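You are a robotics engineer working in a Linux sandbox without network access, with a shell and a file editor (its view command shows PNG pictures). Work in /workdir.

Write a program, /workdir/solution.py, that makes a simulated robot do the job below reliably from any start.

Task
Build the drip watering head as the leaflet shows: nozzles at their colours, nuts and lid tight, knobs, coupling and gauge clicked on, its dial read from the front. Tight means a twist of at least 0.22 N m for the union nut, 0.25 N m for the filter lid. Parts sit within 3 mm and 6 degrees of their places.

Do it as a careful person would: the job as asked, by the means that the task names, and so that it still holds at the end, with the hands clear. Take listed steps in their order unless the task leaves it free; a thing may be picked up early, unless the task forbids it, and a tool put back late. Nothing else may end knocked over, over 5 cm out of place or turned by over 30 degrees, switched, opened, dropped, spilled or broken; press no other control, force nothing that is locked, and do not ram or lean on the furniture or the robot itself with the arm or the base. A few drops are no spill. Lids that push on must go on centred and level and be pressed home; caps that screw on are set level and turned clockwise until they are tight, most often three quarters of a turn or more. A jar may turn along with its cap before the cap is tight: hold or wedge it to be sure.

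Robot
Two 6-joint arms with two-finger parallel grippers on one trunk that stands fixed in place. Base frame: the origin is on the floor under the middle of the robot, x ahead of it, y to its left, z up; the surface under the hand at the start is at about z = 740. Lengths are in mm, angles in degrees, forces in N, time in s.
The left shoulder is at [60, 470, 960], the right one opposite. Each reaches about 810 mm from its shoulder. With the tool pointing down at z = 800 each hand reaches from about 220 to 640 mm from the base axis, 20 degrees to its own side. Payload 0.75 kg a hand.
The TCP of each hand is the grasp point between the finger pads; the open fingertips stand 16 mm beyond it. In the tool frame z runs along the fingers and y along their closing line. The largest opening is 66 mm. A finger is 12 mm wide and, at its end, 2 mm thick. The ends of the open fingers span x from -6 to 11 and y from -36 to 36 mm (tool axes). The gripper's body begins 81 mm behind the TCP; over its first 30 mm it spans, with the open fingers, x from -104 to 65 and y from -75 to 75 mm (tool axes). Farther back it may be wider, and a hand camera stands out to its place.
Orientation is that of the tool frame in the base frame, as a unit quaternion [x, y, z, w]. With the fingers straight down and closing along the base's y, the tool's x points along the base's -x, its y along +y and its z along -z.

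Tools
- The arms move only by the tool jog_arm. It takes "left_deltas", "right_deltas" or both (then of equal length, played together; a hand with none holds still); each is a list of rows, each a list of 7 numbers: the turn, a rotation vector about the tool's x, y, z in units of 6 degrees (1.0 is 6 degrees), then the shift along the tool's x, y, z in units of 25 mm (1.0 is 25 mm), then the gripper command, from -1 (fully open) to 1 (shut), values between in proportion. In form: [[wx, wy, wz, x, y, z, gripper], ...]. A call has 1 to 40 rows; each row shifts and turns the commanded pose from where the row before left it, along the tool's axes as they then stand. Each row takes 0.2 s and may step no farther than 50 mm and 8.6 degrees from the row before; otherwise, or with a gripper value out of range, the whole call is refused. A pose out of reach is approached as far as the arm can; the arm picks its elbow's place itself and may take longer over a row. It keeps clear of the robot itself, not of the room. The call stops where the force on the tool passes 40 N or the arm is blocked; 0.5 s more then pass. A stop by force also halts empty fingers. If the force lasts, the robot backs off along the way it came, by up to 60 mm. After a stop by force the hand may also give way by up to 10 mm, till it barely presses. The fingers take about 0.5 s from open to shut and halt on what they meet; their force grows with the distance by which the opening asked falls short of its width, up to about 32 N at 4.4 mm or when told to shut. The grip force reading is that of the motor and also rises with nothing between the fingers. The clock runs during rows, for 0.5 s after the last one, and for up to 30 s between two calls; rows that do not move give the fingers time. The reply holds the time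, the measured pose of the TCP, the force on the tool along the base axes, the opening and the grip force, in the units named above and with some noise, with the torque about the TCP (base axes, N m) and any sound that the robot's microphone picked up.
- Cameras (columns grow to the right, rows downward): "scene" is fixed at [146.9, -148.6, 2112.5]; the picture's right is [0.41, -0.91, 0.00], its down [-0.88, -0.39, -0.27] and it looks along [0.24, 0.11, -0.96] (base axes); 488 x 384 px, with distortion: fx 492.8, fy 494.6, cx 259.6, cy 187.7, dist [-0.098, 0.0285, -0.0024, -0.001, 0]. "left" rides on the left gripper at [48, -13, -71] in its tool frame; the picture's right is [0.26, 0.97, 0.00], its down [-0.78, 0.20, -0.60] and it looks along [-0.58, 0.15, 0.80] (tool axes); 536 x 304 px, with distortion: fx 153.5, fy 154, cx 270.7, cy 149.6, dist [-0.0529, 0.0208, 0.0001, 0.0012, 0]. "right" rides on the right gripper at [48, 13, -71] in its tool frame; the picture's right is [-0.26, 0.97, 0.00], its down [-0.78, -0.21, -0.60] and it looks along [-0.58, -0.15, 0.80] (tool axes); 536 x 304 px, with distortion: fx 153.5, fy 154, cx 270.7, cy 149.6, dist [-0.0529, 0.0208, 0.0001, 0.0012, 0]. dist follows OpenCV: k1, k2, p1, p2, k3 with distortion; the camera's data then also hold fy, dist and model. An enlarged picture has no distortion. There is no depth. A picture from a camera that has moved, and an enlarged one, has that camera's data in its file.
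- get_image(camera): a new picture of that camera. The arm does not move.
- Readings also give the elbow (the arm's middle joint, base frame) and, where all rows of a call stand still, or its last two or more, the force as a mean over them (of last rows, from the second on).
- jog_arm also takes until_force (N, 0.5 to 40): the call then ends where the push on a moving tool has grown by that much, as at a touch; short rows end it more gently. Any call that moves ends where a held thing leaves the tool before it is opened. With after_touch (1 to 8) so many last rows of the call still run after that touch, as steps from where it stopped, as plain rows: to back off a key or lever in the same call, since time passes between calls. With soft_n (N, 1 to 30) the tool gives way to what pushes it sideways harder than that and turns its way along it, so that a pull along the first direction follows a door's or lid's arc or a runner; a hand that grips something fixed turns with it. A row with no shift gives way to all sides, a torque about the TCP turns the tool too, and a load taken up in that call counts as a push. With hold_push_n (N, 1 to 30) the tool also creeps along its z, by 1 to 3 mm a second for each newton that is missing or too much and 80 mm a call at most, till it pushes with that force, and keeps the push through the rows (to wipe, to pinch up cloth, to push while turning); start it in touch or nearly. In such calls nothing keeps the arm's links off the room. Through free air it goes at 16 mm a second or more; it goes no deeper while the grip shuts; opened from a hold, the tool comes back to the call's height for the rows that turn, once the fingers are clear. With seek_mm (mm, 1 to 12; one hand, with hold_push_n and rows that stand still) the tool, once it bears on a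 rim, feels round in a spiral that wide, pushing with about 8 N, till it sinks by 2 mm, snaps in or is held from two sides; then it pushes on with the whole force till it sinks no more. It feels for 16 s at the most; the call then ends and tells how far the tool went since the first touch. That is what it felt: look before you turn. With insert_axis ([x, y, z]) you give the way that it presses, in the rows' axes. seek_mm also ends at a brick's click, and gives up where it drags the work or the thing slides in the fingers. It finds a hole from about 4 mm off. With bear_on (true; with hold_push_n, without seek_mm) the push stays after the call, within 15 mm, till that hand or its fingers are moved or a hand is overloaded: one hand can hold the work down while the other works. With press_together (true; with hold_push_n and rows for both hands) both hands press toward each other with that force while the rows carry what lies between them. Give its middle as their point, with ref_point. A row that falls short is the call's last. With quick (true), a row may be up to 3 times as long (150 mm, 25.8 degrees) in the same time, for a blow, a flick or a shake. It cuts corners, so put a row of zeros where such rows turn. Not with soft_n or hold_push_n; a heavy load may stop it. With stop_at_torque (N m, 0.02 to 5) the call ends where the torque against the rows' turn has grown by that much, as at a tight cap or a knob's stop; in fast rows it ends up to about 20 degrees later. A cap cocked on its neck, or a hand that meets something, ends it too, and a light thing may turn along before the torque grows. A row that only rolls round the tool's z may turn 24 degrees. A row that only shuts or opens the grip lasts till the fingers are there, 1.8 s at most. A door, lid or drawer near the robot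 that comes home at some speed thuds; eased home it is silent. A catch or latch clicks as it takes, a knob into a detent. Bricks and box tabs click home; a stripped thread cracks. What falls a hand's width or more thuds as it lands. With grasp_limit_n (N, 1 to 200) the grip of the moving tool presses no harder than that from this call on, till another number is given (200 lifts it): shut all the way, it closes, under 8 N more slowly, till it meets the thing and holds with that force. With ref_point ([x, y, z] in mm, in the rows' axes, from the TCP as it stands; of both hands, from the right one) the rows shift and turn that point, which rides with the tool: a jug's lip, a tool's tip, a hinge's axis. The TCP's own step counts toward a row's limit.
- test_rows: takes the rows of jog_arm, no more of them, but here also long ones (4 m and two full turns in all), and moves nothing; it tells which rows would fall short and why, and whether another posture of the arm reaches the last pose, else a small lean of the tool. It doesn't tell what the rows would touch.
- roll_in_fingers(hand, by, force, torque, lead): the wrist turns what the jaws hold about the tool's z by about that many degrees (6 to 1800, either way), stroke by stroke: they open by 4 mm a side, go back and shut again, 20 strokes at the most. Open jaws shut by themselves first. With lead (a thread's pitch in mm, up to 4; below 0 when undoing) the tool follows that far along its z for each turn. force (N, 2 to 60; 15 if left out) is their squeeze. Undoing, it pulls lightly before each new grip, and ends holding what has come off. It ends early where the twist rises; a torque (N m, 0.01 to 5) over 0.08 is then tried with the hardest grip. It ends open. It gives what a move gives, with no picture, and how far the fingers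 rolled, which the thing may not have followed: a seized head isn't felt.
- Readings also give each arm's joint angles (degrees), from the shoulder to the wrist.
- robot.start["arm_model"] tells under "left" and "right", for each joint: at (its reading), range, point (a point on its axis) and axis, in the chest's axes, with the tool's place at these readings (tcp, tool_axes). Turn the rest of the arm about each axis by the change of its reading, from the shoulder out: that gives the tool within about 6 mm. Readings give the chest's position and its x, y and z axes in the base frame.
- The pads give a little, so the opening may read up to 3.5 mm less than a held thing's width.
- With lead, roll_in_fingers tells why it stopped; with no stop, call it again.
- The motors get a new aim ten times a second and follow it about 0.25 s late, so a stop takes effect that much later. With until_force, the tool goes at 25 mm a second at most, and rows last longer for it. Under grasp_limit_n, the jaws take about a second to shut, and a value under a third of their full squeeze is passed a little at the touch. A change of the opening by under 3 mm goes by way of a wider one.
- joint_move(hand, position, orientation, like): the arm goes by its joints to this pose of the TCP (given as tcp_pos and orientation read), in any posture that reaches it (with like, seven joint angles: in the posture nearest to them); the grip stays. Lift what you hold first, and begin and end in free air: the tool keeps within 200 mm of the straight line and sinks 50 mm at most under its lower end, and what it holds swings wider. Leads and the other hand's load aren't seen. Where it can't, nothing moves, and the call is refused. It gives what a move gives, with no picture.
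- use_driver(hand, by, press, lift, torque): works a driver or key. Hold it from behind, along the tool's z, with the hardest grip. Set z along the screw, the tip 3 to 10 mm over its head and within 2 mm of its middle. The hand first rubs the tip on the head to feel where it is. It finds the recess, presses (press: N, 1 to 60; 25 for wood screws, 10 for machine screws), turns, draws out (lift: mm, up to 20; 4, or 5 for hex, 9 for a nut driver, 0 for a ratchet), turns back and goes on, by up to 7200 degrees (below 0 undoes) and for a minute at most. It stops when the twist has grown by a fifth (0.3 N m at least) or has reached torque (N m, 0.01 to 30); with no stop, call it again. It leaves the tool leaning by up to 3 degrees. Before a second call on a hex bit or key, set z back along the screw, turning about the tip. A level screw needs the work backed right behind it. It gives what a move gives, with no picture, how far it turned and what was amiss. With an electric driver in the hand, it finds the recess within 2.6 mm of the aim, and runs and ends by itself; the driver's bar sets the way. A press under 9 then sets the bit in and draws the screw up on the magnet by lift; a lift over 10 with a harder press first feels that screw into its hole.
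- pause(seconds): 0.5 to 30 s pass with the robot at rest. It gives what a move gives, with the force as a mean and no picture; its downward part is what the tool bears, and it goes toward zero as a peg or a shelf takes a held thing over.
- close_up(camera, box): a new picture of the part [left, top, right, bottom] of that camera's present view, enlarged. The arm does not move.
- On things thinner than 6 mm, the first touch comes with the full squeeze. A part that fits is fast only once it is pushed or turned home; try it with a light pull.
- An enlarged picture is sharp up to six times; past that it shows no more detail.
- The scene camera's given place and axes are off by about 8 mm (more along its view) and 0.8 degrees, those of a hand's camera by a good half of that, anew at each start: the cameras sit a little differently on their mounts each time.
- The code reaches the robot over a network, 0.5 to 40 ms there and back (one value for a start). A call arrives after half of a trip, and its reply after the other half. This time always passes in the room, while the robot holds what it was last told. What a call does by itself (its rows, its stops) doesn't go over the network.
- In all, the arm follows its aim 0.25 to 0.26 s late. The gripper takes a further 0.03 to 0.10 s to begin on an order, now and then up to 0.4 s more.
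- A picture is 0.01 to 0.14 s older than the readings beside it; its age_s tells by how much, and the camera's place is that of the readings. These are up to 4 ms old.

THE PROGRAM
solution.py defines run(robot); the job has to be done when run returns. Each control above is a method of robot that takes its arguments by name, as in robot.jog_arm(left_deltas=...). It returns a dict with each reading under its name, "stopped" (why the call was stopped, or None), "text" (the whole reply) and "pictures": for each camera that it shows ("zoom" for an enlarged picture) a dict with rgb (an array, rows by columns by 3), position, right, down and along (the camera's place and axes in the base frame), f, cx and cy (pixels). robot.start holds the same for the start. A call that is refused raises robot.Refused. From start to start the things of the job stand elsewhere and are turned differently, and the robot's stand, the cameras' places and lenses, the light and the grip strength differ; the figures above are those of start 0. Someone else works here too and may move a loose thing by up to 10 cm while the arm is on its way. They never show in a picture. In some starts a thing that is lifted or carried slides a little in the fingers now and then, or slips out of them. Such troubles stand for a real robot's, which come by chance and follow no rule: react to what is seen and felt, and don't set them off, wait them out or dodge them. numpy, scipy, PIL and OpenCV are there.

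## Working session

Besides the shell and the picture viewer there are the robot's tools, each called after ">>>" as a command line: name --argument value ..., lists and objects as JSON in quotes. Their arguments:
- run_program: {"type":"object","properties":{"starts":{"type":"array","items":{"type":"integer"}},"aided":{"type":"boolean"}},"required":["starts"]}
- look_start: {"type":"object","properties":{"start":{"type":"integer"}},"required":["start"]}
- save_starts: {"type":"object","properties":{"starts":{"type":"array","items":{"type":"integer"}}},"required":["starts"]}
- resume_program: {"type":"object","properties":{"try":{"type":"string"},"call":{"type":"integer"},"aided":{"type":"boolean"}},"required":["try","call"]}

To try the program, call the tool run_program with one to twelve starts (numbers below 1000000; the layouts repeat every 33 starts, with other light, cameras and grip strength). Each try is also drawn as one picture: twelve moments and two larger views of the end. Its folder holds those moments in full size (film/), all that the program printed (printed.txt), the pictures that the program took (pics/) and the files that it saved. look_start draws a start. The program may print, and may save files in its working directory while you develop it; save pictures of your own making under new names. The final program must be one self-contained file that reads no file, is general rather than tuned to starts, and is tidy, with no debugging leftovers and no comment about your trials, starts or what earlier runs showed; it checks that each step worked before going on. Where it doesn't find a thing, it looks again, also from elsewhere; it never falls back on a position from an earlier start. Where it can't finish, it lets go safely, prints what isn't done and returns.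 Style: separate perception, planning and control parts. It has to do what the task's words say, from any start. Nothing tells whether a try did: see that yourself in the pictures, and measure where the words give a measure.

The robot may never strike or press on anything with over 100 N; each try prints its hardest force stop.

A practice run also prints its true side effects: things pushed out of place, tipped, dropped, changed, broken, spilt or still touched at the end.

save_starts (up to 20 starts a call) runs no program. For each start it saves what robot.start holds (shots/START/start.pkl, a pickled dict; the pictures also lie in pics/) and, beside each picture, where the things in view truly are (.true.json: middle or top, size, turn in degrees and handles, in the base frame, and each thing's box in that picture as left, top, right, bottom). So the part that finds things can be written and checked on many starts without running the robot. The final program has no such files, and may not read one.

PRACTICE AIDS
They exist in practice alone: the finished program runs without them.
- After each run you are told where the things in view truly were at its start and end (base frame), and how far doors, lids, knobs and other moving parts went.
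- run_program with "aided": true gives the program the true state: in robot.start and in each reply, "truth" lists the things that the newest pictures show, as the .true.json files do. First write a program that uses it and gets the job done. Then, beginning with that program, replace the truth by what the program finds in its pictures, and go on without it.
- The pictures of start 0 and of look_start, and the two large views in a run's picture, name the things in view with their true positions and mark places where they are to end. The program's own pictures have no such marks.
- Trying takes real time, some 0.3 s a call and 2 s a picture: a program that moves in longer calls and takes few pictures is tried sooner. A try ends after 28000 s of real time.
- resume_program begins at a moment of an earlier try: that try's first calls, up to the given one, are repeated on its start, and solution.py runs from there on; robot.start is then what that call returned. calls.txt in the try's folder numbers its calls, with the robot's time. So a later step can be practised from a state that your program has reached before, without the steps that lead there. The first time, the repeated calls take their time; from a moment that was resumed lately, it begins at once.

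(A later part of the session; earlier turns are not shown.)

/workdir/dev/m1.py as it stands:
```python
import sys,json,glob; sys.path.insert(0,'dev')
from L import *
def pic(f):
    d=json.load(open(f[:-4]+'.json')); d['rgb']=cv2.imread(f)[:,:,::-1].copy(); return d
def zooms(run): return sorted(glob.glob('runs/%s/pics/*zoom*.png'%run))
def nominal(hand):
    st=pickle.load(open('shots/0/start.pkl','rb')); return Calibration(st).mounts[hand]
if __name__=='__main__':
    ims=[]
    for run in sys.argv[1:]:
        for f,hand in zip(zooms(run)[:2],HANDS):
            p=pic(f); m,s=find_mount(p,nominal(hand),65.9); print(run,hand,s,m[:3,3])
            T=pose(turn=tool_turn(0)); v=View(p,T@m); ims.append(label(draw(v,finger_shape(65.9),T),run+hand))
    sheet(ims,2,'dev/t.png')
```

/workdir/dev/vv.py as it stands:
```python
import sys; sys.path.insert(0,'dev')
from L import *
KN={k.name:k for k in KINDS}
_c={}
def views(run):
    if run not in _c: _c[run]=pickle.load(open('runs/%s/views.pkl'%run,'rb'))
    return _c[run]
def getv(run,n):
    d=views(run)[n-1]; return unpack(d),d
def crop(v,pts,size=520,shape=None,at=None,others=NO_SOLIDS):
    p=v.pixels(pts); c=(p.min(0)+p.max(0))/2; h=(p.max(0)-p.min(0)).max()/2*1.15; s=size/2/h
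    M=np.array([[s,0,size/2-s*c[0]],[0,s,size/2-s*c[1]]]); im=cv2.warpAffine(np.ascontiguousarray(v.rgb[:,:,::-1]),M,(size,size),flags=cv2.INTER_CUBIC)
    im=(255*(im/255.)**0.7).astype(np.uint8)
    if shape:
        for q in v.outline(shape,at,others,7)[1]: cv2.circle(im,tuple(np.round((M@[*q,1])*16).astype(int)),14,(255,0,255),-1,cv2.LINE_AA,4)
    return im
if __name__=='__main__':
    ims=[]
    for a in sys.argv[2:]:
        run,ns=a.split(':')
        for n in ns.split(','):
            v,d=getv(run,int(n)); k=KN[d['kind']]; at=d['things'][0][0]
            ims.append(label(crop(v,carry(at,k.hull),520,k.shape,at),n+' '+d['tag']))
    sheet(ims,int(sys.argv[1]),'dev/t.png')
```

```bash
cd /workdir && for s in 220 221 222 223 224 225 226 228 229; do echo == $s; grep -B4 -A1 'turned' runs/034_start$s/log.txt | grep 'roll\|turned\|!' | cut -c1-170; done | head -190; cat dev/ex23.py; grep -h 'roll\|turn \|end\|guard' runs/021_*/log.txt | head -0
```

```text
== 220
 572.7    ! jog_arm stopped in row 20 (right hand): the torque grew by the amount asked; the commanded pose is now the measured one []
 572.7    roll 299 → 39 lag 0.00 gap 56.0
 573.4    roll 2 → 39 lag 2.00 gap 56.0
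 574.2    roll 2 → 39 lag 4.00 gap 56.0
 578.4  turned 1085 True
1384.7    ! jog_arm stopped in row 27 (left hand): the torque grew by the amount asked; the commanded pose is now the measured one []
1384.7    roll 298 → 112 lag 0.00 gap 33.7
1385.4    roll 2 → 112 lag 2.32 gap 33.7
1386.1    roll 2 → 112 lag 4.00 gap 33.7
1390.5  turned 1151 True
1500.0    ! jog_arm stopped in row 21 (left hand): the torque grew by the amount asked; the commanded pose is now the measured one []
1500.0    roll 298 → 50 lag 0.00 gap 33.9
1500.8    roll 2 → 49 lag 2.33 gap 33.9
1501.5    roll 2 → 50 lag 4.02 gap 33.9
1505.5  turned 1092 True
1633.3    ! jog_arm stopped in row 23 (right hand): the torque grew by the amount asked; the commanded pose is now the measured one []
1633.3    roll 300 → 57 lag 0.00 gap 33.9
1634.0    roll 2 → 57 lag 2.33 gap 33.7
1634.8    roll 2 → 57 lag 4.12 gap 33.7
1638.8  turned 1104 True
== 221
 608.3    ! jog_arm stopped in row 22 (left hand): the torque grew by the amount asked; the commanded pose is now the measured one []
 608.3    roll 300 → 49 lag 0.00 gap 54.8
 609.0    roll 2 → 49 lag 2.38 gap 54.8
 609.8    roll 2 → 49 lag 4.40 gap 54.8
 614.0  turned 1095 True
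1538.3    ! jog_arm stopped in row 22 (left hand): the torque grew by the amount asked; the commanded pose is now the measured one []
1538.3    roll 299 → 63 lag 0.00 gap 33.7
1539.1    roll 2 → 63 lag 2.35 gap 33.7
1539.8    roll 2 → 63 lag 4.22 gap 33.7
1543.8  turned 1109 True
1663.8    ! jog_arm stopped in row 20 (left hand): the torque grew by the amount asked; the commanded pose is now the measured one []
1663.8    roll 299 → 43 lag 0.00 gap 34.0
1664.5    roll 2 → 43 lag 2.24 gap 34.0
1665.2    roll 2 → 44 lag 3.89 gap 34.0
1669.2  turned 1090 True
1802.7    ! jog_arm stopped in row 23 (right hand): the torque grew by the amount asked; the commanded pose is now the measured one []
1802.7    roll 296 → 68 lag 0.00 gap 34.0
1803.5    roll 2 → 68 lag 2.13 gap 34.0
1804.2    roll 2 → 68 lag 3.81 gap 34.0
1808.2  turned 1099 True
== 222
 542.2    ! jog_arm stopped in row 22 (left hand): the torque grew by the amount asked; the commanded pose is now the measured one []
 542.2    roll 302 → 43 lag 0.00 gap 54.8
 542.9    roll 2 → 42 lag 2.23 gap 54.8
 543.6    roll 2 → 42 lag 4.32 gap 54.8
 547.8  turned 1094 True
1404.4    ! jog_arm stopped in row 23 (left hand): the torque grew by the amount asked; the commanded pose is now the measured one []
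1404.4    roll 301 → 60 lag 0.00 gap 33.6
1405.1    roll 2 → 59 lag 2.40 gap 33.6
1405.8    roll 2 → 60 lag 3.90 gap 33.6
1410.1  turned 1113 True
1534.4    ! jog_arm stopped in row 23 (left hand): the torque grew by the amount asked; the commanded pose is now the measured one []
1534.4    roll 300 → 51 lag 0.00 gap 34.0
1535.1    roll 2 → 51 lag 2.28 gap 33.6
1535.8    roll 2 → 51 lag 4.27 gap 33.6
1539.8  turned 1101 True
1665.0    roll 300 → 47 lag 0.00 gap 34.0
1665.8    roll 2 → 47 lag 2.32 gap 34.0
1666.5    roll 2 → 48 lag 3.17 gap 34.0
1667.2    roll 2 → 49 lag 4.00 gap 34.0
1671.1  turned 1099 True
== 223
 399.1    ! jog_arm stopped in row 20 (left hand): the torque grew by the amount asked; the commanded pose is now the measured one []
 399.1    roll 304 → 30 lag 0.00 gap 55.0
 399.9    roll 2 → 30 lag 2.11 gap 55.0
 400.6    roll 2 → 30 lag 4.13 gap 55.0
 404.9  turned 1092 True
1226.8    ! jog_arm stopped in row 22 (right hand): the torque grew by the amount asked; the commanded pose is now the measured one []
1226.8    roll 303 → 46 lag 0.00 gap 34.0
1227.6    roll 2 → 45 lag 2.11 gap 34.0
1228.3    roll 2 → 46 lag 3.90 gap 34.0
1232.4  turned 1109 True
1346.3    ! jog_arm stopped in row 21 (left hand): the torque grew by the amount asked; the commanded pose is now the measured one []
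1346.3    roll 300 → 40 lag 0.00 gap 34.0
1347.1    roll 2 → 39 lag 2.76 gap 34.0
1347.8    roll 2 → 39 lag 4.81 gap 34.0
1351.9  turned 1097 True
1481.4    ! jog_arm stopped in row 20 (left hand): the torque grew by the amount asked; the commanded pose is now the measured one []
1481.4    roll 304 → 33 lag 0.00 gap 35.0
1482.1    roll 2 → 32 lag 2.32 gap 35.0
1482.9    roll 2 → 33 lag 3.42 gap 35.0
1487.0  turned 1095 True
== 224
 462.9    ! jog_arm stopped in row 21 (left hand): the torque grew by the amount asked; the commanded pose is now the measured one []
 462.9    roll 303 → 46 lag 0.00 gap 54.9
 463.6    roll 2 → 46 lag 2.00 gap 54.9
 464.4    roll 2 → 46 lag 4.00 gap 54.9
 468.6  turned 1104 True
1554.6    ! jog_arm stopped in row 25 (left hand): the torque grew by the amount asked; the commanded pose is now the measured one []
1554.6    roll 300 → 91 lag 0.00 gap 33.9
1555.4    roll 2 → 91 lag 2.01 gap 33.9
1556.1    roll 2 → 91 lag 3.82 gap 33.9
1560.1  turned 1147 True
1682.0    ! jog_arm stopped in row 22 (left hand): the torque grew by the amount asked; the commanded pose is now the measured one []
1682.0    roll 300 → 47 lag 0.00 gap 33.9
1682.8    roll 2 → 47 lag 2.48 gap 33.9
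1683.5    roll 2 → 47 lag 4.40 gap 33.9
1687.5  turned 1101 True
1843.3    ! jog_arm stopped in row 21 (right hand): the torque grew by the amount asked; the commanded pose is now the measured one []
1843.3    roll 300 → 45 lag 0.00 gap 33.9
1844.0    roll 2 → 45 lag 2.31 gap 33.9
1844.8    roll 2 → 46 lag 3.58 gap 33.9
1848.9  turned 1401 True
== 225
2289.7    ! jog_arm stopped in row 22 (left hand): the torque grew by the amount asked; the commanded pose is now the measured one []
2289.7    roll 302 → 44 lag 0.00 gap 54.6
2290.4    roll 2 → 43 lag 2.52 gap 54.6
2291.2    roll 2 → 43 lag 4.52 gap 54.6
2295.4  turned 1099 True
3803.7    roll 302 → 149 lag 5.82 gap 33.9
3824.0    roll 302 → 149 lag 6.55 gap 33.9
3824.8    roll 2 → 151 lag 5.95 gap 33.9
3828.8  turned 905 True
3964.6    ! jog_arm stopped in row 21 (left hand): the torque grew by the amount asked; the commanded pose is now the measured one []
3964.6    roll 303 → 37 lag 0.00 gap 33.9
3965.3    roll 2 → 36 lag 2.42 gap 33.9
3966.1    roll 2 → 36 lag 4.20 gap 33.9
3970.1  turned 1095 True
4108.4    ! jog_arm stopped in row 22 (right hand): the torque grew by the amount asked; the commanded pose is now the measured one []
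4108.4    roll 299 → 55 lag 0.00 gap 33.9
4109.1    roll 2 → 54 lag 2.28 gap 33.9
4109.9    roll 2 → 55 lag 4.08 gap 33.9
4113.9  turned 1098 True
== 226
 548.2    ! jog_arm stopped in row 26 (left hand): the torque grew by the amount asked; the commanded pose is now the measured one []
 548.2    roll 298 → 89 lag 0.00 gap 54.9
 549.0    roll 2 → 89 lag 2.10 gap 54.8
 549.7    roll 2 → 89 lag 4.08 gap 54.8
 553.9  turned 1131 True
1430.1    ! jog_arm stopped in row 22 (left hand): the torque grew by the amount asked; the commanded pose is now the measured one []
1430.1    roll 301 → 52 lag 0.00 gap 34.0
1430.9    roll 2 → 52 lag 2.12 gap 34.0
1431.7    roll 2 → 52 lag 3.58 gap 34.0
1435.7  turned 1094 True
1551.9    ! jog_arm stopped in row 22 (left hand): the torque grew by the amount asked; the commanded pose is now the measured one []
1551.9    roll 298 → 58 lag 0.00 gap 34.0
1552.7    roll 2 → 58 lag 2.29 gap 33.9
1553.4    roll 2 → 58 lag 4.17 gap 33.9
1557.3  turned 1097 True
1678.4    ! jog_arm stopped in row 21 (left hand): the torque grew by the amount asked; the commanded pose is now the measured one []
1678.4    roll 299 → 48 lag 0.00 gap 34.0
1679.1    roll 2 → 48 lag 2.12 gap 34.0
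1679.8    roll 2 → 48 lag 3.80 gap 34.0
1683.8  turned 1091 True
== 228
 560.5    ! jog_arm stopped in row 25 (left hand): the torque grew by the amount asked; the commanded pose is now the measured one []
 560.5    roll 300 → 73 lag 0.00 gap 54.8
 561.3    roll 2 → 73 lag 2.19 gap 54.8
 562.0    roll 2 → 73 lag 4.19 gap 54.8
 566.1  turned 1121 True
1411.0    roll 301 → 45 lag 0.00 gap 34.0
1411.7    roll 2 → 45 lag 2.21 gap 34.0
1412.4    roll 2 → 46 lag 3.12 gap 34.0
1413.1    roll 2 → 48 lag 3.31 gap 34.0
1417.1  turned 1099 True
1536.5    ! jog_arm stopped in row 21 (left hand): the torque grew by the amount asked; the commanded pose is now the measured one []
1536.5    roll 300 → 40 lag 0.00 gap 34.0
1537.2    roll 2 → 39 lag 2.41 gap 34.0
1538.0    roll 2 → 40 lag 4.29 gap 34.0
1541.9  turned 1089 True
1665.8    ! jog_arm stopped in row 22 (right hand): the torque grew by the amount asked; the commanded pose is now the measured one []
1665.8    roll 300 → 49 lag 0.00 gap 34.0
1666.5    roll 2 → 48 lag 2.51 gap 34.0
1667.2    roll 2 → 49 lag 4.41 gap 34.0
1671.1  turned 1098 True
== 229
1093.9    ! jog_arm stopped in row 21 (left hand): the torque grew by the amount asked; the commanded pose is now the measured one []
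1093.9    roll 301 → 37 lag 0.00 gap 54.8
1094.7    roll 2 → 37 lag 2.12 gap 54.8
1095.4    roll 2 → 37 lag 4.11 gap 54.8
1099.6  turned 1086 True
1999.0    ! jog_arm stopped in row 21 (left hand): the torque grew by the amount asked; the commanded pose is now the measured one []
1999.0    roll 300 → 48 lag 0.00 gap 34.8
1999.7    roll 2 → 48 lag 2.52 gap 34.8
2000.4    roll 2 → 48 lag 4.20 gap 34.8
2004.4  turned 1098 True
2120.7    ! jog_arm stopped in row 22 (left hand): the torque grew by the amount asked; the commanded pose is now the measured one []
2120.7    roll 301 → 48 lag 0.00 gap 33.9
2121.4    roll 2 → 47 lag 2.52 gap 33.9
2122.2    roll 2 → 47 lag 4.31 gap 33.9
2126.1  turned 1098 True
2267.8    ! jog_arm stopped in row 22 (right hand): the torque grew by the amount asked; the commanded pose is now the measured one []
2267.8    roll 299 → 62 lag 0.00 gap 33.9
2268.5    roll 2 → 62 lag 2.42 gap 33.9
2269.5    roll 2 → 62 lag 3.99 gap 33.9
2273.8  turned 1106 True

def run(robot):
    job=Job(robot); body=job.body; arm=body.arms['left']; job.bench.plate=Mark(310,40,TABLE,-90); room=Room(job.bench)
    call=Body.call
    def traced(s,name,**k):
        if name=='jog_arm' and 'left_deltas' in k:
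            t=robot.test_rows(left_deltas=k['left_deltas']); print('TEST',len(k['left_deltas']),t['text'][:600])
        r=call(s,name,**k)
        print('t',r['time_s'],r['text'].split('\n')[0][:300]); print(' cmd',arm.command,'\n got',arm.angles,'lead',arm.lead); return r
    Body.call=traced
    def go(tip,yaw,pitch):
        goal=pose(tip,tool_turn(yaw,pitch))@pose(-FINGERTIP); print('=== GO',tip,'from',arm.angles)
        print(np.array(body.way(arm,goal,room)))
        body.travel({arm:goal},room); print('ERR',twist_between(goal,arm.tool))
    body.park(room)
    go((623,264,806),-15,15)
    go((310,110,830),-50,15)
    go((640,330,806),-15,15)
    go((310,40,830),-60,15)
    go((440,260,800),-30,0)
    body.park(room)
```

```bash
cd /workdir && ls runs | grep 021; for d in runs/021_*; do echo == $d; grep 'turn \|guard\|then\|end \|ease\|fast' $d/log.txt | cut -c1-150 | tail -32; done | head -150
```

```text
021_start11
021_start25
021_start58
021_start77
021_start91
== runs/021_start11
fast q 151.5 lag 0.52 Tz 0.09 gap 35.1 [] ([340.0, 182.0, 801.0], -74.0, 0)
fast q 149.0 lag 0.71 Tz 0.10 gap 34.8 [] ([340.0, 182.0, 799.0], -15.0, 0)
fast q 150.2 lag 0.78 Tz 0.06 gap 34.8 [] ([340.0, 182.0, 797.0], 45.0, 0)
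turn q 48.9 lag 1.52 Tz 0.15 gap 34.8 [] ([340.0, 182.0, 796.0], -155.0, 0)
turn q 51.1 lag 1.32 Tz 0.17 gap 34.8 [] ([340.0, 182.0, 796.0], -158.0, 0)
turn q 52.5 lag 1.91 Tz 0.18 gap 34.8 [] ([340.0, 182.0, 796.0], -159.0, 0)
turn q 54.6 lag 1.81 Tz 0.22 gap 34.8 [] ([340.0, 182.0, 796.0], -161.0, 0)
turn q 55.8 lag 2.63 Tz 0.42 gap 34.8 [] ([340.0, 182.0, 796.0], -161.0, 0)
turn q 57.7 lag 2.71 Tz 0.30 gap 35.1 [] ([340.0, 182.0, 796.0], -163.0, 0)
turn q 59.9 lag 2.53 Tz 0.28 gap 35.1 [] ([340.0, 182.0, 796.0], -163.0, 0)
turn q 62.2 lag 2.20 Tz 0.25 gap 35.1 [] ([340.0, 182.0, 796.0], -164.0, 0)
turn q 66.4 lag 2.03 Tz 0.28 gap 35.1 [] ([340.0, 182.0, 796.0], -164.0, 0)
turn q 70.8 lag 1.59 Tz 0.25 gap 34.8 [] ([340.0, 182.0, 796.0], -165.0, 0)
turn q 74.7 lag 1.72 Tz 0.29 gap 34.2 [] ([340.0, 182.0, 796.0], -165.0, 0)
turn q 78.4 lag 2.02 Tz 0.32 gap 34.2 [] ([340.0, 182.0, 796.0], -165.0, 0)
turn q 82.2 lag 2.21 Tz 0.35 gap 34.2 [] ([340.0, 182.0, 796.0], -165.0, 0)
turn q 85.8 lag 2.58 Tz 0.44 gap 34.2 [] ([340.0, 182.0, 796.0], -166.0, 0)
turn q 91.0 lag 1.44 Tz 0.17 gap 33.6 [] ([340.0, 182.0, 796.0], -166.0, 0)
turn q 94.6 lag 1.81 Tz 0.22 gap 33.3 [] ([340.0, 182.0, 796.0], -166.0, 0)
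turn q 100.5 lag 1.92 Tz 0.30 gap 32.2 [] ([340.0, 182.0, 796.0], -166.0, 0)
end q 100.5 lag 1.92 Tz 0.30 gap 32.2 [] ([340.0, 182.0, 796.0], -166.0, 0)
ease q 100.4 lag 0.08 Tz 0.05 gap 32.2 [] ([340.0, 182.0, 796.0], -166.0, 0)
== runs/021_start25
== runs/021_start58
fast q 149.4 lag 0.99 Tz 0.06 gap 55.9 [] ([298.0, 36.0, 828.0], 7.0, 0)
fast q 149.7 lag 0.62 Tz 0.06 gap 55.7 [] ([298.0, 36.0, 826.0], 70.0, 0)
fast q 149.9 lag 0.61 Tz 0.07 gap 55.4 [] ([298.0, 36.0, 823.0], 131.0, 0)
turn q 29.2 lag 2.04 Tz 0.28 gap 55.4 [] ([298.0, 36.0, 822.0], -44.0, 0)
turn q 31.4 lag 1.82 Tz 0.30 gap 55.4 [] ([298.0, 36.0, 822.0], -46.0, 0)
turn q 32.9 lag 2.32 Tz 0.35 gap 55.4 [] ([298.0, 36.0, 822.0], -48.0, 0)
turn q 34.7 lag 2.52 Tz 0.37 gap 55.7 [] ([298.0, 36.0, 822.0], -49.0, 0)
turn q 36.7 lag 2.52 Tz 0.38 gap 55.7 [] ([298.0, 36.0, 822.0], -51.0, 0)
turn q 38.7 lag 2.52 Tz 0.39 gap 55.7 [] ([298.0, 36.0, 822.0], -53.0, 0)
turn q 40.6 lag 2.63 Tz 0.40 gap 55.7 [] ([298.0, 36.0, 822.0], -55.0, 0)
turn q 42.5 lag 2.70 Tz 0.41 gap 55.7 [] ([298.0, 36.0, 821.0], -57.0, 0)
turn q 43.6 lag 5.60 Tz 0.85 gap 55.7 [] ([298.0, 36.0, 821.0], -57.0, 0)
turn q 47.6 lag 5.60 Tz 0.92 gap 55.9 [] ([298.0, 36.0, 821.0], -57.0, 0)
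turn q 52.5 lag 4.71 Tz 0.72 gap 56.6 [] ([298.0, 36.0, 821.0], -57.0, 0)
turn q 56.5 lag 4.70 Tz 0.73 gap 56.4 [] ([298.0, 36.0, 821.0], -57.0, 0)
turn q 61.0 lag 4.20 Tz 0.68 gap 55.9 [] ([298.0, 36.0, 821.0], -57.0, 0)
turn q 63.5 lag 5.72 Tz 0.87 gap 55.9 [] ([298.0, 36.0, 821.0], -57.0, 0)
turn q 65.7 lag 7.50 Tz 1.20 gap 55.9 [] ([298.0, 36.0, 821.0], -57.0, 0)
turn q 73.0 lag 4.23 Tz 0.63 gap 54.5 [] ([297.0, 36.0, 821.0], -57.0, 0)
turn q 79.2 lag 4.01 Tz 0.59 gap 52.9 [] ([297.0, 36.0, 821.0], -57.0, 0)
end q 79.2 lag 4.01 Tz 0.59 gap 52.9 [] ([297.0, 36.0, 821.0], -57.0, 0)
ease q 79.0 lag 0.22 Tz 0.10 gap 52.9 [] ([298.0, 36.0, 821.0], -57.0, 0)
== runs/021_start77
fast q 150.0 lag 0.79 Tz 0.07 gap 33.9 [] ([341.0, 182.0, 801.0], -57.0, 0)
fast q 150.4 lag 0.62 Tz 0.09 gap 33.9 [] ([341.0, 182.0, 799.0], 3.0, 0)
fast q 150.4 lag 0.92 Tz 0.06 gap 33.9 [] ([340.0, 182.0, 797.0], 64.0, 0)
guard q 46.6 lag -0.16 Tz -0.18 gap 33.9 ['stopped in row 26 (left hand): the torque grew by the amount asked; the commanded pose is now the measured 
then q 46.2 lag 3.40 Tz 0.24 gap 33.9 [] ([340.0, 182.0, 796.0], -131.0, 0)
turn q 46.8 lag 4.82 Tz 0.42 gap 33.9 [] ([340.0, 182.0, 796.0], -132.0, 0)
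turn q 49.1 lag 4.53 Tz 0.34 gap 33.9 [] ([340.0, 182.0, 796.0], -134.0, 0)
turn q 50.1 lag 5.53 Tz 0.51 gap 33.9 [] ([340.0, 182.0, 796.0], -135.0, 0)
turn q 51.7 lag 5.90 Tz 0.55 gap 33.9 [] ([340.0, 182.0, 796.0], -136.0, 0)
turn q 53.6 lag 6.03 Tz 0.64 gap 33.9 [] ([340.0, 182.0, 796.0], -138.0, 0)
turn q 55.1 lag 6.52 Tz 0.70 gap 33.9 [] ([340.0, 182.0, 796.0], -139.0, 0)
turn q 56.8 lag 6.82 Tz 0.73 gap 33.9 [] ([340.0, 182.0, 796.0], -140.0, 0)
turn q 60.3 lag 7.31 Tz 0.85 gap 34.3 [] ([340.0, 182.0, 796.0], -142.0, 0)
turn q 64.2 lag 7.41 Tz 0.93 gap 34.3 [] ([340.0, 182.0, 796.0], -144.0, 0)
turn q 68.3 lag 7.34 Tz 0.84 gap 34.6 [] ([340.0, 182.0, 796.0], -145.0, 0)
turn q 72.6 lag 7.03 Tz 0.80 gap 34.6 [] ([340.0, 182.0, 796.0], -146.0, 0)
turn q 78.2 lag 5.42 Tz 0.52 gap 34.6 [] ([340.0, 182.0, 796.0], -146.0, 0)
turn q 83.3 lag 4.34 Tz 0.42 gap 33.9 [] ([340.0, 182.0, 796.0], -147.0, 0)
turn q 87.4 lag 4.25 Tz 0.37 gap 33.6 [] ([340.0, 182.0, 796.0], -147.0, 0)
turn q 90.3 lag 5.36 Tz 0.54 gap 33.6 [] ([340.0, 182.0, 796.0], -147.0, 0)
turn q 94.8 lag 6.80 Tz 0.81 gap 33.2 [] ([340.0, 182.0, 796.0], -147.0, 0)
end q 94.8 lag 6.80 Tz 0.81 gap 33.2 [] ([340.0, 182.0, 796.0], -147.0, 0)
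ease q 94.5 lag 0.31 Tz -0.14 gap 33.2 [] ([340.0, 182.0, 796.0], -147.0, 0)
== runs/021_start91
```

```bash
cd /workdir && cat dev/w3.py; cat dev/m2.py; cat dev/dbg.py; grep -h closed runs/03[234]*/log.txt | awk '$3>30 && $4>15 {print int($4)}' | sort -n | uniq -c
```

```text
from vv import *
import glob
WB=pickle.load(open('dev/wb.pkl','rb'))
way=unit(np.array([.22,-.29]))
for run in sorted(os.path.basename(d) for d in glob.glob('runs/03[1-4]_start*')+glob.glob('runs/028_start*')):
    s=run.split('start')[1]
    if (s,'L') not in WB: continue
    try: V=pickle.load(open('runs/%s/views.pkl'%run,'rb'))
    except Exception: continue
    res={}
    for d in V:
        if d['tag']=='parts' or d.get('kind') in ('filter screen','pressure gauge','union nut') and d['tag'].startswith(d['kind']):
            v=unpack(d); hand='L' if (inverse(v.tool)@v.camera)[1,3]<0 else 'R'
            w=np.nanmedian(WB[s,hand][:,0],0); l=np.log(v.smooth*np.float32(w[1]/w)+10); t=(l[...,::2]-l[...,1:2])@way
            def at(p):
                p=p[v.shows(p)]; c,r=v.pixels(p).round().astype(int).T; return t[r,c]
            if d['tag']=='parts':
                g=lattice((230,680,60),(-520,-130,50),(745,745,1)) if hand=='R' else lattice((230,680,60),(230,520,40),(745,745,1)); x=at(g)
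                if len(x)>300: res.setdefault('wood'+hand,[]).append(np.percentile(x,10))
            elif float(d['tag'].split()[-1])>.7:
                k=KN[d['kind']]; a=d['things'][0][0]; p=coloured_points(k,a); x=at(p.mean(0)+(p-p.mean(0))*.75)
                if len(x)>5 and a[2,2]>.7: res.setdefault(k.name.split()[-1],[]).append(np.percentile(x,75))
    print(run,{k:(round(float(np.median(x)),2),round(float(min(x) if 'wood' in k else max(x)),2)) for k,x in sorted(res.items())})
    del V
print('boundary now',(np.array([.08,-.085])@way))
from m1 import *
def trials(picture, mount, gap, depths):
    shape, tips = finger_shape(gap), pose(turn=tool_turn(0))
    shape.lines = [(a - FINGERTIP, b - FINGERTIP) for a, b in shape.lines]
    view, out = View(picture, tips @ pose(-FINGERTIP) @ mount), []
    for depth in depths:
        start, _ = slide(view, shape, shifted(tips, depth * unit(view.eye)), 16, 0.8)
        f=fit_edges(view, shape, start, [8, 8, 8, 0.4, 0.4, 0.4], 1.5, prior=tips, worth=40)
        _,px,n=view.outline(shape,f.pose); c=length(view.sample((px+2*n)[None])-view.sample((px-2*n)[None]))[0]
        out.append((f.score,float(np.percentile(c,25)),float(c.mean()),(pose(FINGERTIP)@inverse(f.pose)@view.camera)[:3,3]))
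    return out
N={h:nominal(h) for h in HANDS}; rng=np.random.default_rng(0); depthsum=[]
for d in sorted(glob.glob('runs/03[1-4]_start*'))+sorted(glob.glob('runs/028_start*')):
    run=d[5:]
    for f,hand in zip(zooms(run)[:2],HANDS):
        p=pic(f); T=trials(p,N[hand],65.9,(-18,-12,-6,0,6,12,18)); best=max(T,key=lambda t:t[0]*t[2])
        wrong=[t for t in T if length(t[3]-best[3])>1.5]; w=max(wrong,key=lambda t:t[0]*t[2],default=None)
        depthsum.append((best[3]-N[hand][:3,3])@unit(N[hand][:3,3]-FINGERTIP))
        if w and (w[0]>.85 or w[0]*w[2]>.75*best[0]*best[2]) or best[0]<.94 or len(wrong)>4: print(run,hand,'best %.2f %.0f %.0f'%best[:3],best[3].round(),7-len(wrong),'wrong %.2f %.0f %.0f'%w[:3] if w else '',w[3].round() if w else '')
print(np.std(depthsum),np.sort(depthsum)[[0,1,2,-3,-2,-1]],len(depthsum))


# ---------------- development helpers
import pickle, time, os
np.set_printoptions(precision=2, suppress=True, linewidth=200)
def draw(view, shape, at, others=NO_SOLIDS, im=None, col=(0,255,0), sc=1.5):
    if im is None: im=cv2.resize(np.ascontiguousarray(view.rgb[:,:,::-1]),None,fx=sc,fy=sc,interpolation=cv2.INTER_CUBIC)
    for p in view.outline(shape,at,others,3)[1]: cv2.circle(im,tuple(np.round(((p+.5)*sc-.5)*16).astype(int)),9,col,-1,cv2.LINE_AA,4)
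    return im
def sheet(ims,cols,name):
    h=max(i.shape[0] for i in ims);w=max(i.shape[1] for i in ims)
    ims=[cv2.copyMakeBorder(i,0,h-i.shape[0],0,w-i.shape[1],0) for i in ims]
    while len(ims)%cols: ims.append(ims[0]*0)
    cv2.imwrite(name,np.vstack([np.hstack(ims[i:i+cols]) for i in range(0,len(ims),cols)]))
def label(im,text):
    cv2.putText(im,text,(3,14),0,.5,(0,0,0),3); cv2.putText(im,text,(3,14),0,.5,(0,255,255),1); return im
def pack(v,**k):
    return dict(png=cv2.imencode('.png',v.rgb)[1],f=v.focal,cx=v.centre[0],cy=v.centre[1],camera=v.camera,tool=v.tool,gap=v.gap,**k)
def unpack(d): return View(dict(d,rgb=cv2.imdecode(d['png'],1)),d['camera'],d['tool'],d['gap'])
     20 0
      3 20
     11 21
     11 22
     14 24
     26 25
     42 26
     11 27
      8 28
     35 29
     32 30
     14 31
     99 32
    130 33
```

```bash
cd /workdir && cat dev/w1.py; cat dev/w2.py; cat dev/m1.py; cat dev/ex22.py; cat dev/sub.py
```

```text
import sys,glob; sys.path.insert(0,'dev')
from L import *
def chroma(c): l=np.log(c+10); return l[...,::2]-l[...,1:2]
SL=np.array([(x,y,15) for x in range(-112,113,8) for y in range(-70,95,8)],float)
PIPE=np.array([(x,y,38.3) for x in list(range(-60,-34,3))+list(range(34,60,3)) for y in (VALVE_ROW,REAR_ROW)],float)
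out={}
for d in sorted(glob.glob('runs/0[23]*_start*')):
    try: V=pickle.load(open(d+'/views.pkl','rb'))
    except Exception: continue
    P=[v for v in V if v['tag'].startswith('plate')][:8]
    if len(P)<8 or not V[0]['tag'].startswith('find'): continue
    s=d.split('start')[1]
    for hand,vs in (('L',P[:4]),('R',P[4:])):
        rows=[]
        for dd in vs:
            v=unpack(dd); at=dd['things'][0][0]; own=PLATE.solids(at)
            def col(pts,own=own):
                p=carry(at,pts); p=p[v.shows(p,own)]
                return np.median(v.sample(v.pixels(p)[None])[0],0) if len(p)>3 else np.full(3,np.nan)
            lab=[col(np.array([(x+c,LABEL_ROW+y,15) for x in (-25,-23,23,25) for y in range(-6,7,3)],float)) for c in COLUMNS]
            wood=col(np.array([(x,y,0) for x in range(-110,111,10) for y in (-160,-145,-130,-115)],float))
            rows.append([col(SL),col(PIPE),wood,*lab])
        rows=np.array(rows); out[s,hand]=rows; m=np.nanmedian(chroma(rows),0)
        print(s,hand,'slab',m[0],'±%.2f'%np.nanstd(chroma(rows[:,0]),0).max(),'br',np.nanmedian(rows[:,0],0).round(),'pipe',m[1]-m[0],'wood',m[2]-m[0],'labels',*sorted((m[3:]-m[0]).round(2).tolist()))
    del V
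pickle.dump(out,open('dev/wb.pkl','wb'))
from vv import *
WB=pickle.load(open('dev/wb.pkl','rb'))
NEW={"wood": (0.19, -0.23), "red": (0.73, -0.16), "green": (-0.45, -0.26), "blue": (-0.33, 0.54),"yellow": (0.17, -0.86), "grey": (-0.03, 0.06)}
PAL=np.array([(90,140,180),(0,0,255),(0,200,0),(255,0,0),(0,255,255),(200,200,200)],np.uint8)
ims=[]
for a in sys.argv[1:]:
    run,hand,ns=a.split(':')
    for n in ns.split(','):
        v,d=getv(run,int(n)); colour_mask(v,'grey'); m0=PAL[v.maps['colours']]
        w=np.nanmedian(WB[run.split('start')[1],hand][:,0],0); old=dict(COLOURS); COLOURS.update(NEW)
        v.smooth=v.smooth*np.float32(w[1]/w); v.maps={}; colour_mask(v,'grey'); m1=PAL[v.maps['colours']]; COLOURS.update(old)
        ims+=[label(v.smooth[:,:,::-1].clip(0,255).astype(np.uint8).copy(),run+':'+n),m0,m1]
sheet(ims,3,'dev/t.png')
import sys,json,glob; sys.path.insert(0,'dev')
from L import *
def pic(f):
    d=json.load(open(f[:-4]+'.json')); d['rgb']=cv2.imread(f)[:,:,::-1].copy(); return d
def zooms(run): return sorted(glob.glob('runs/%s/pics/*zoom*.png'%run))
def nominal(hand):
    st=pickle.load(open('shots/0/start.pkl','rb')); return Calibration(st).mounts[hand]
if __name__=='__main__':
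    ims=[]
    for run in sys.argv[1:]:
        for f,hand in zip(zooms(run)[:2],HANDS):
            p=pic(f); m,s=find_mount(p,nominal(hand),65.9); print(run,hand,s,m[:3,3])
            T=pose(turn=tool_turn(0)); v=View(p,T@m); ims.append(label(draw(v,finger_shape(65.9),T),run+hand))
    sheet(ims,2,'dev/t.png')

# ---------------- experiment: let parts fall on the way
_seed=int(os.getcwd().split('start')[-1]); _rng=np.random.default_rng(_seed)
_todo=[[SCREEN,GASKET,LID,COUPLING,GAUGE][_seed%5],[KNOB,SEAL][_seed%2],[NUT,list(NOZZLES.values())[_seed%3]][_seed//2%2]]
_insert=Hands.insert
def _dropping(s,arm,seat,target):
    if seat.kind in _todo:
        _todo.remove(seat.kind); goal=shifted(target,UP*30)@inverse(arm.load.pose); start=arm.tool; P=inverse(s.bench.plate.pose)
        way=s.body.way(arm,goal,Room(s.bench)); ps=[a for a in np.linspace(way[1],way[2],20) if (abs(carry(P,arm.chain.forward(a)[:3,3])[:2])>(175,155)).any()]
        k=_rng.integers(len(ps)) if ps else 0
        s.body.move({arm:way[:2]+ps[k:k+1]},22); say('DROPPING',seat.kind.name,arm.held.centre.round())
        arm.grip=1-min(66,arm.gap+10)/33; load,arm.load=arm.load,None; s.body.play({arm:arm.still(4)}); arm.grip=1.0; s.body.play({arm:arm.still(5)}); arm.load=load
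        s.body.call('pause',seconds=2)
        say('TRUTH',[t for t in truth(s) if t[0]==seat.kind.name])
        raise Trouble('dropped')
    return _insert(s,arm,seat,target)
Hands.insert=_dropping
def _build(self):
    failures=Counter()
    while self.bench.open_seats:
        seat=self.bench.open_seats[0]; failures[seat]+=not self.attempt(1,self.fill,seat)
        if failures[seat]>3: say('SKIP',seat.kind.name); self.bench.seats.remove(seat)
Job.build=_build
def sub(p,*pairs):
    s=open(p).read()
    for a,b in zip(pairs[::2],pairs[1::2]):
        assert s.count(a)>=1,(p,a); s=s.replace(a,b)
    open(p,'w').write(s)
def cut(p,a,b,new):
    s=open(p).read(); i=s.index(a); j=s.index(b,i) if b else len(s); open(p,'w').write(s[:i]+new+s[j:])
```

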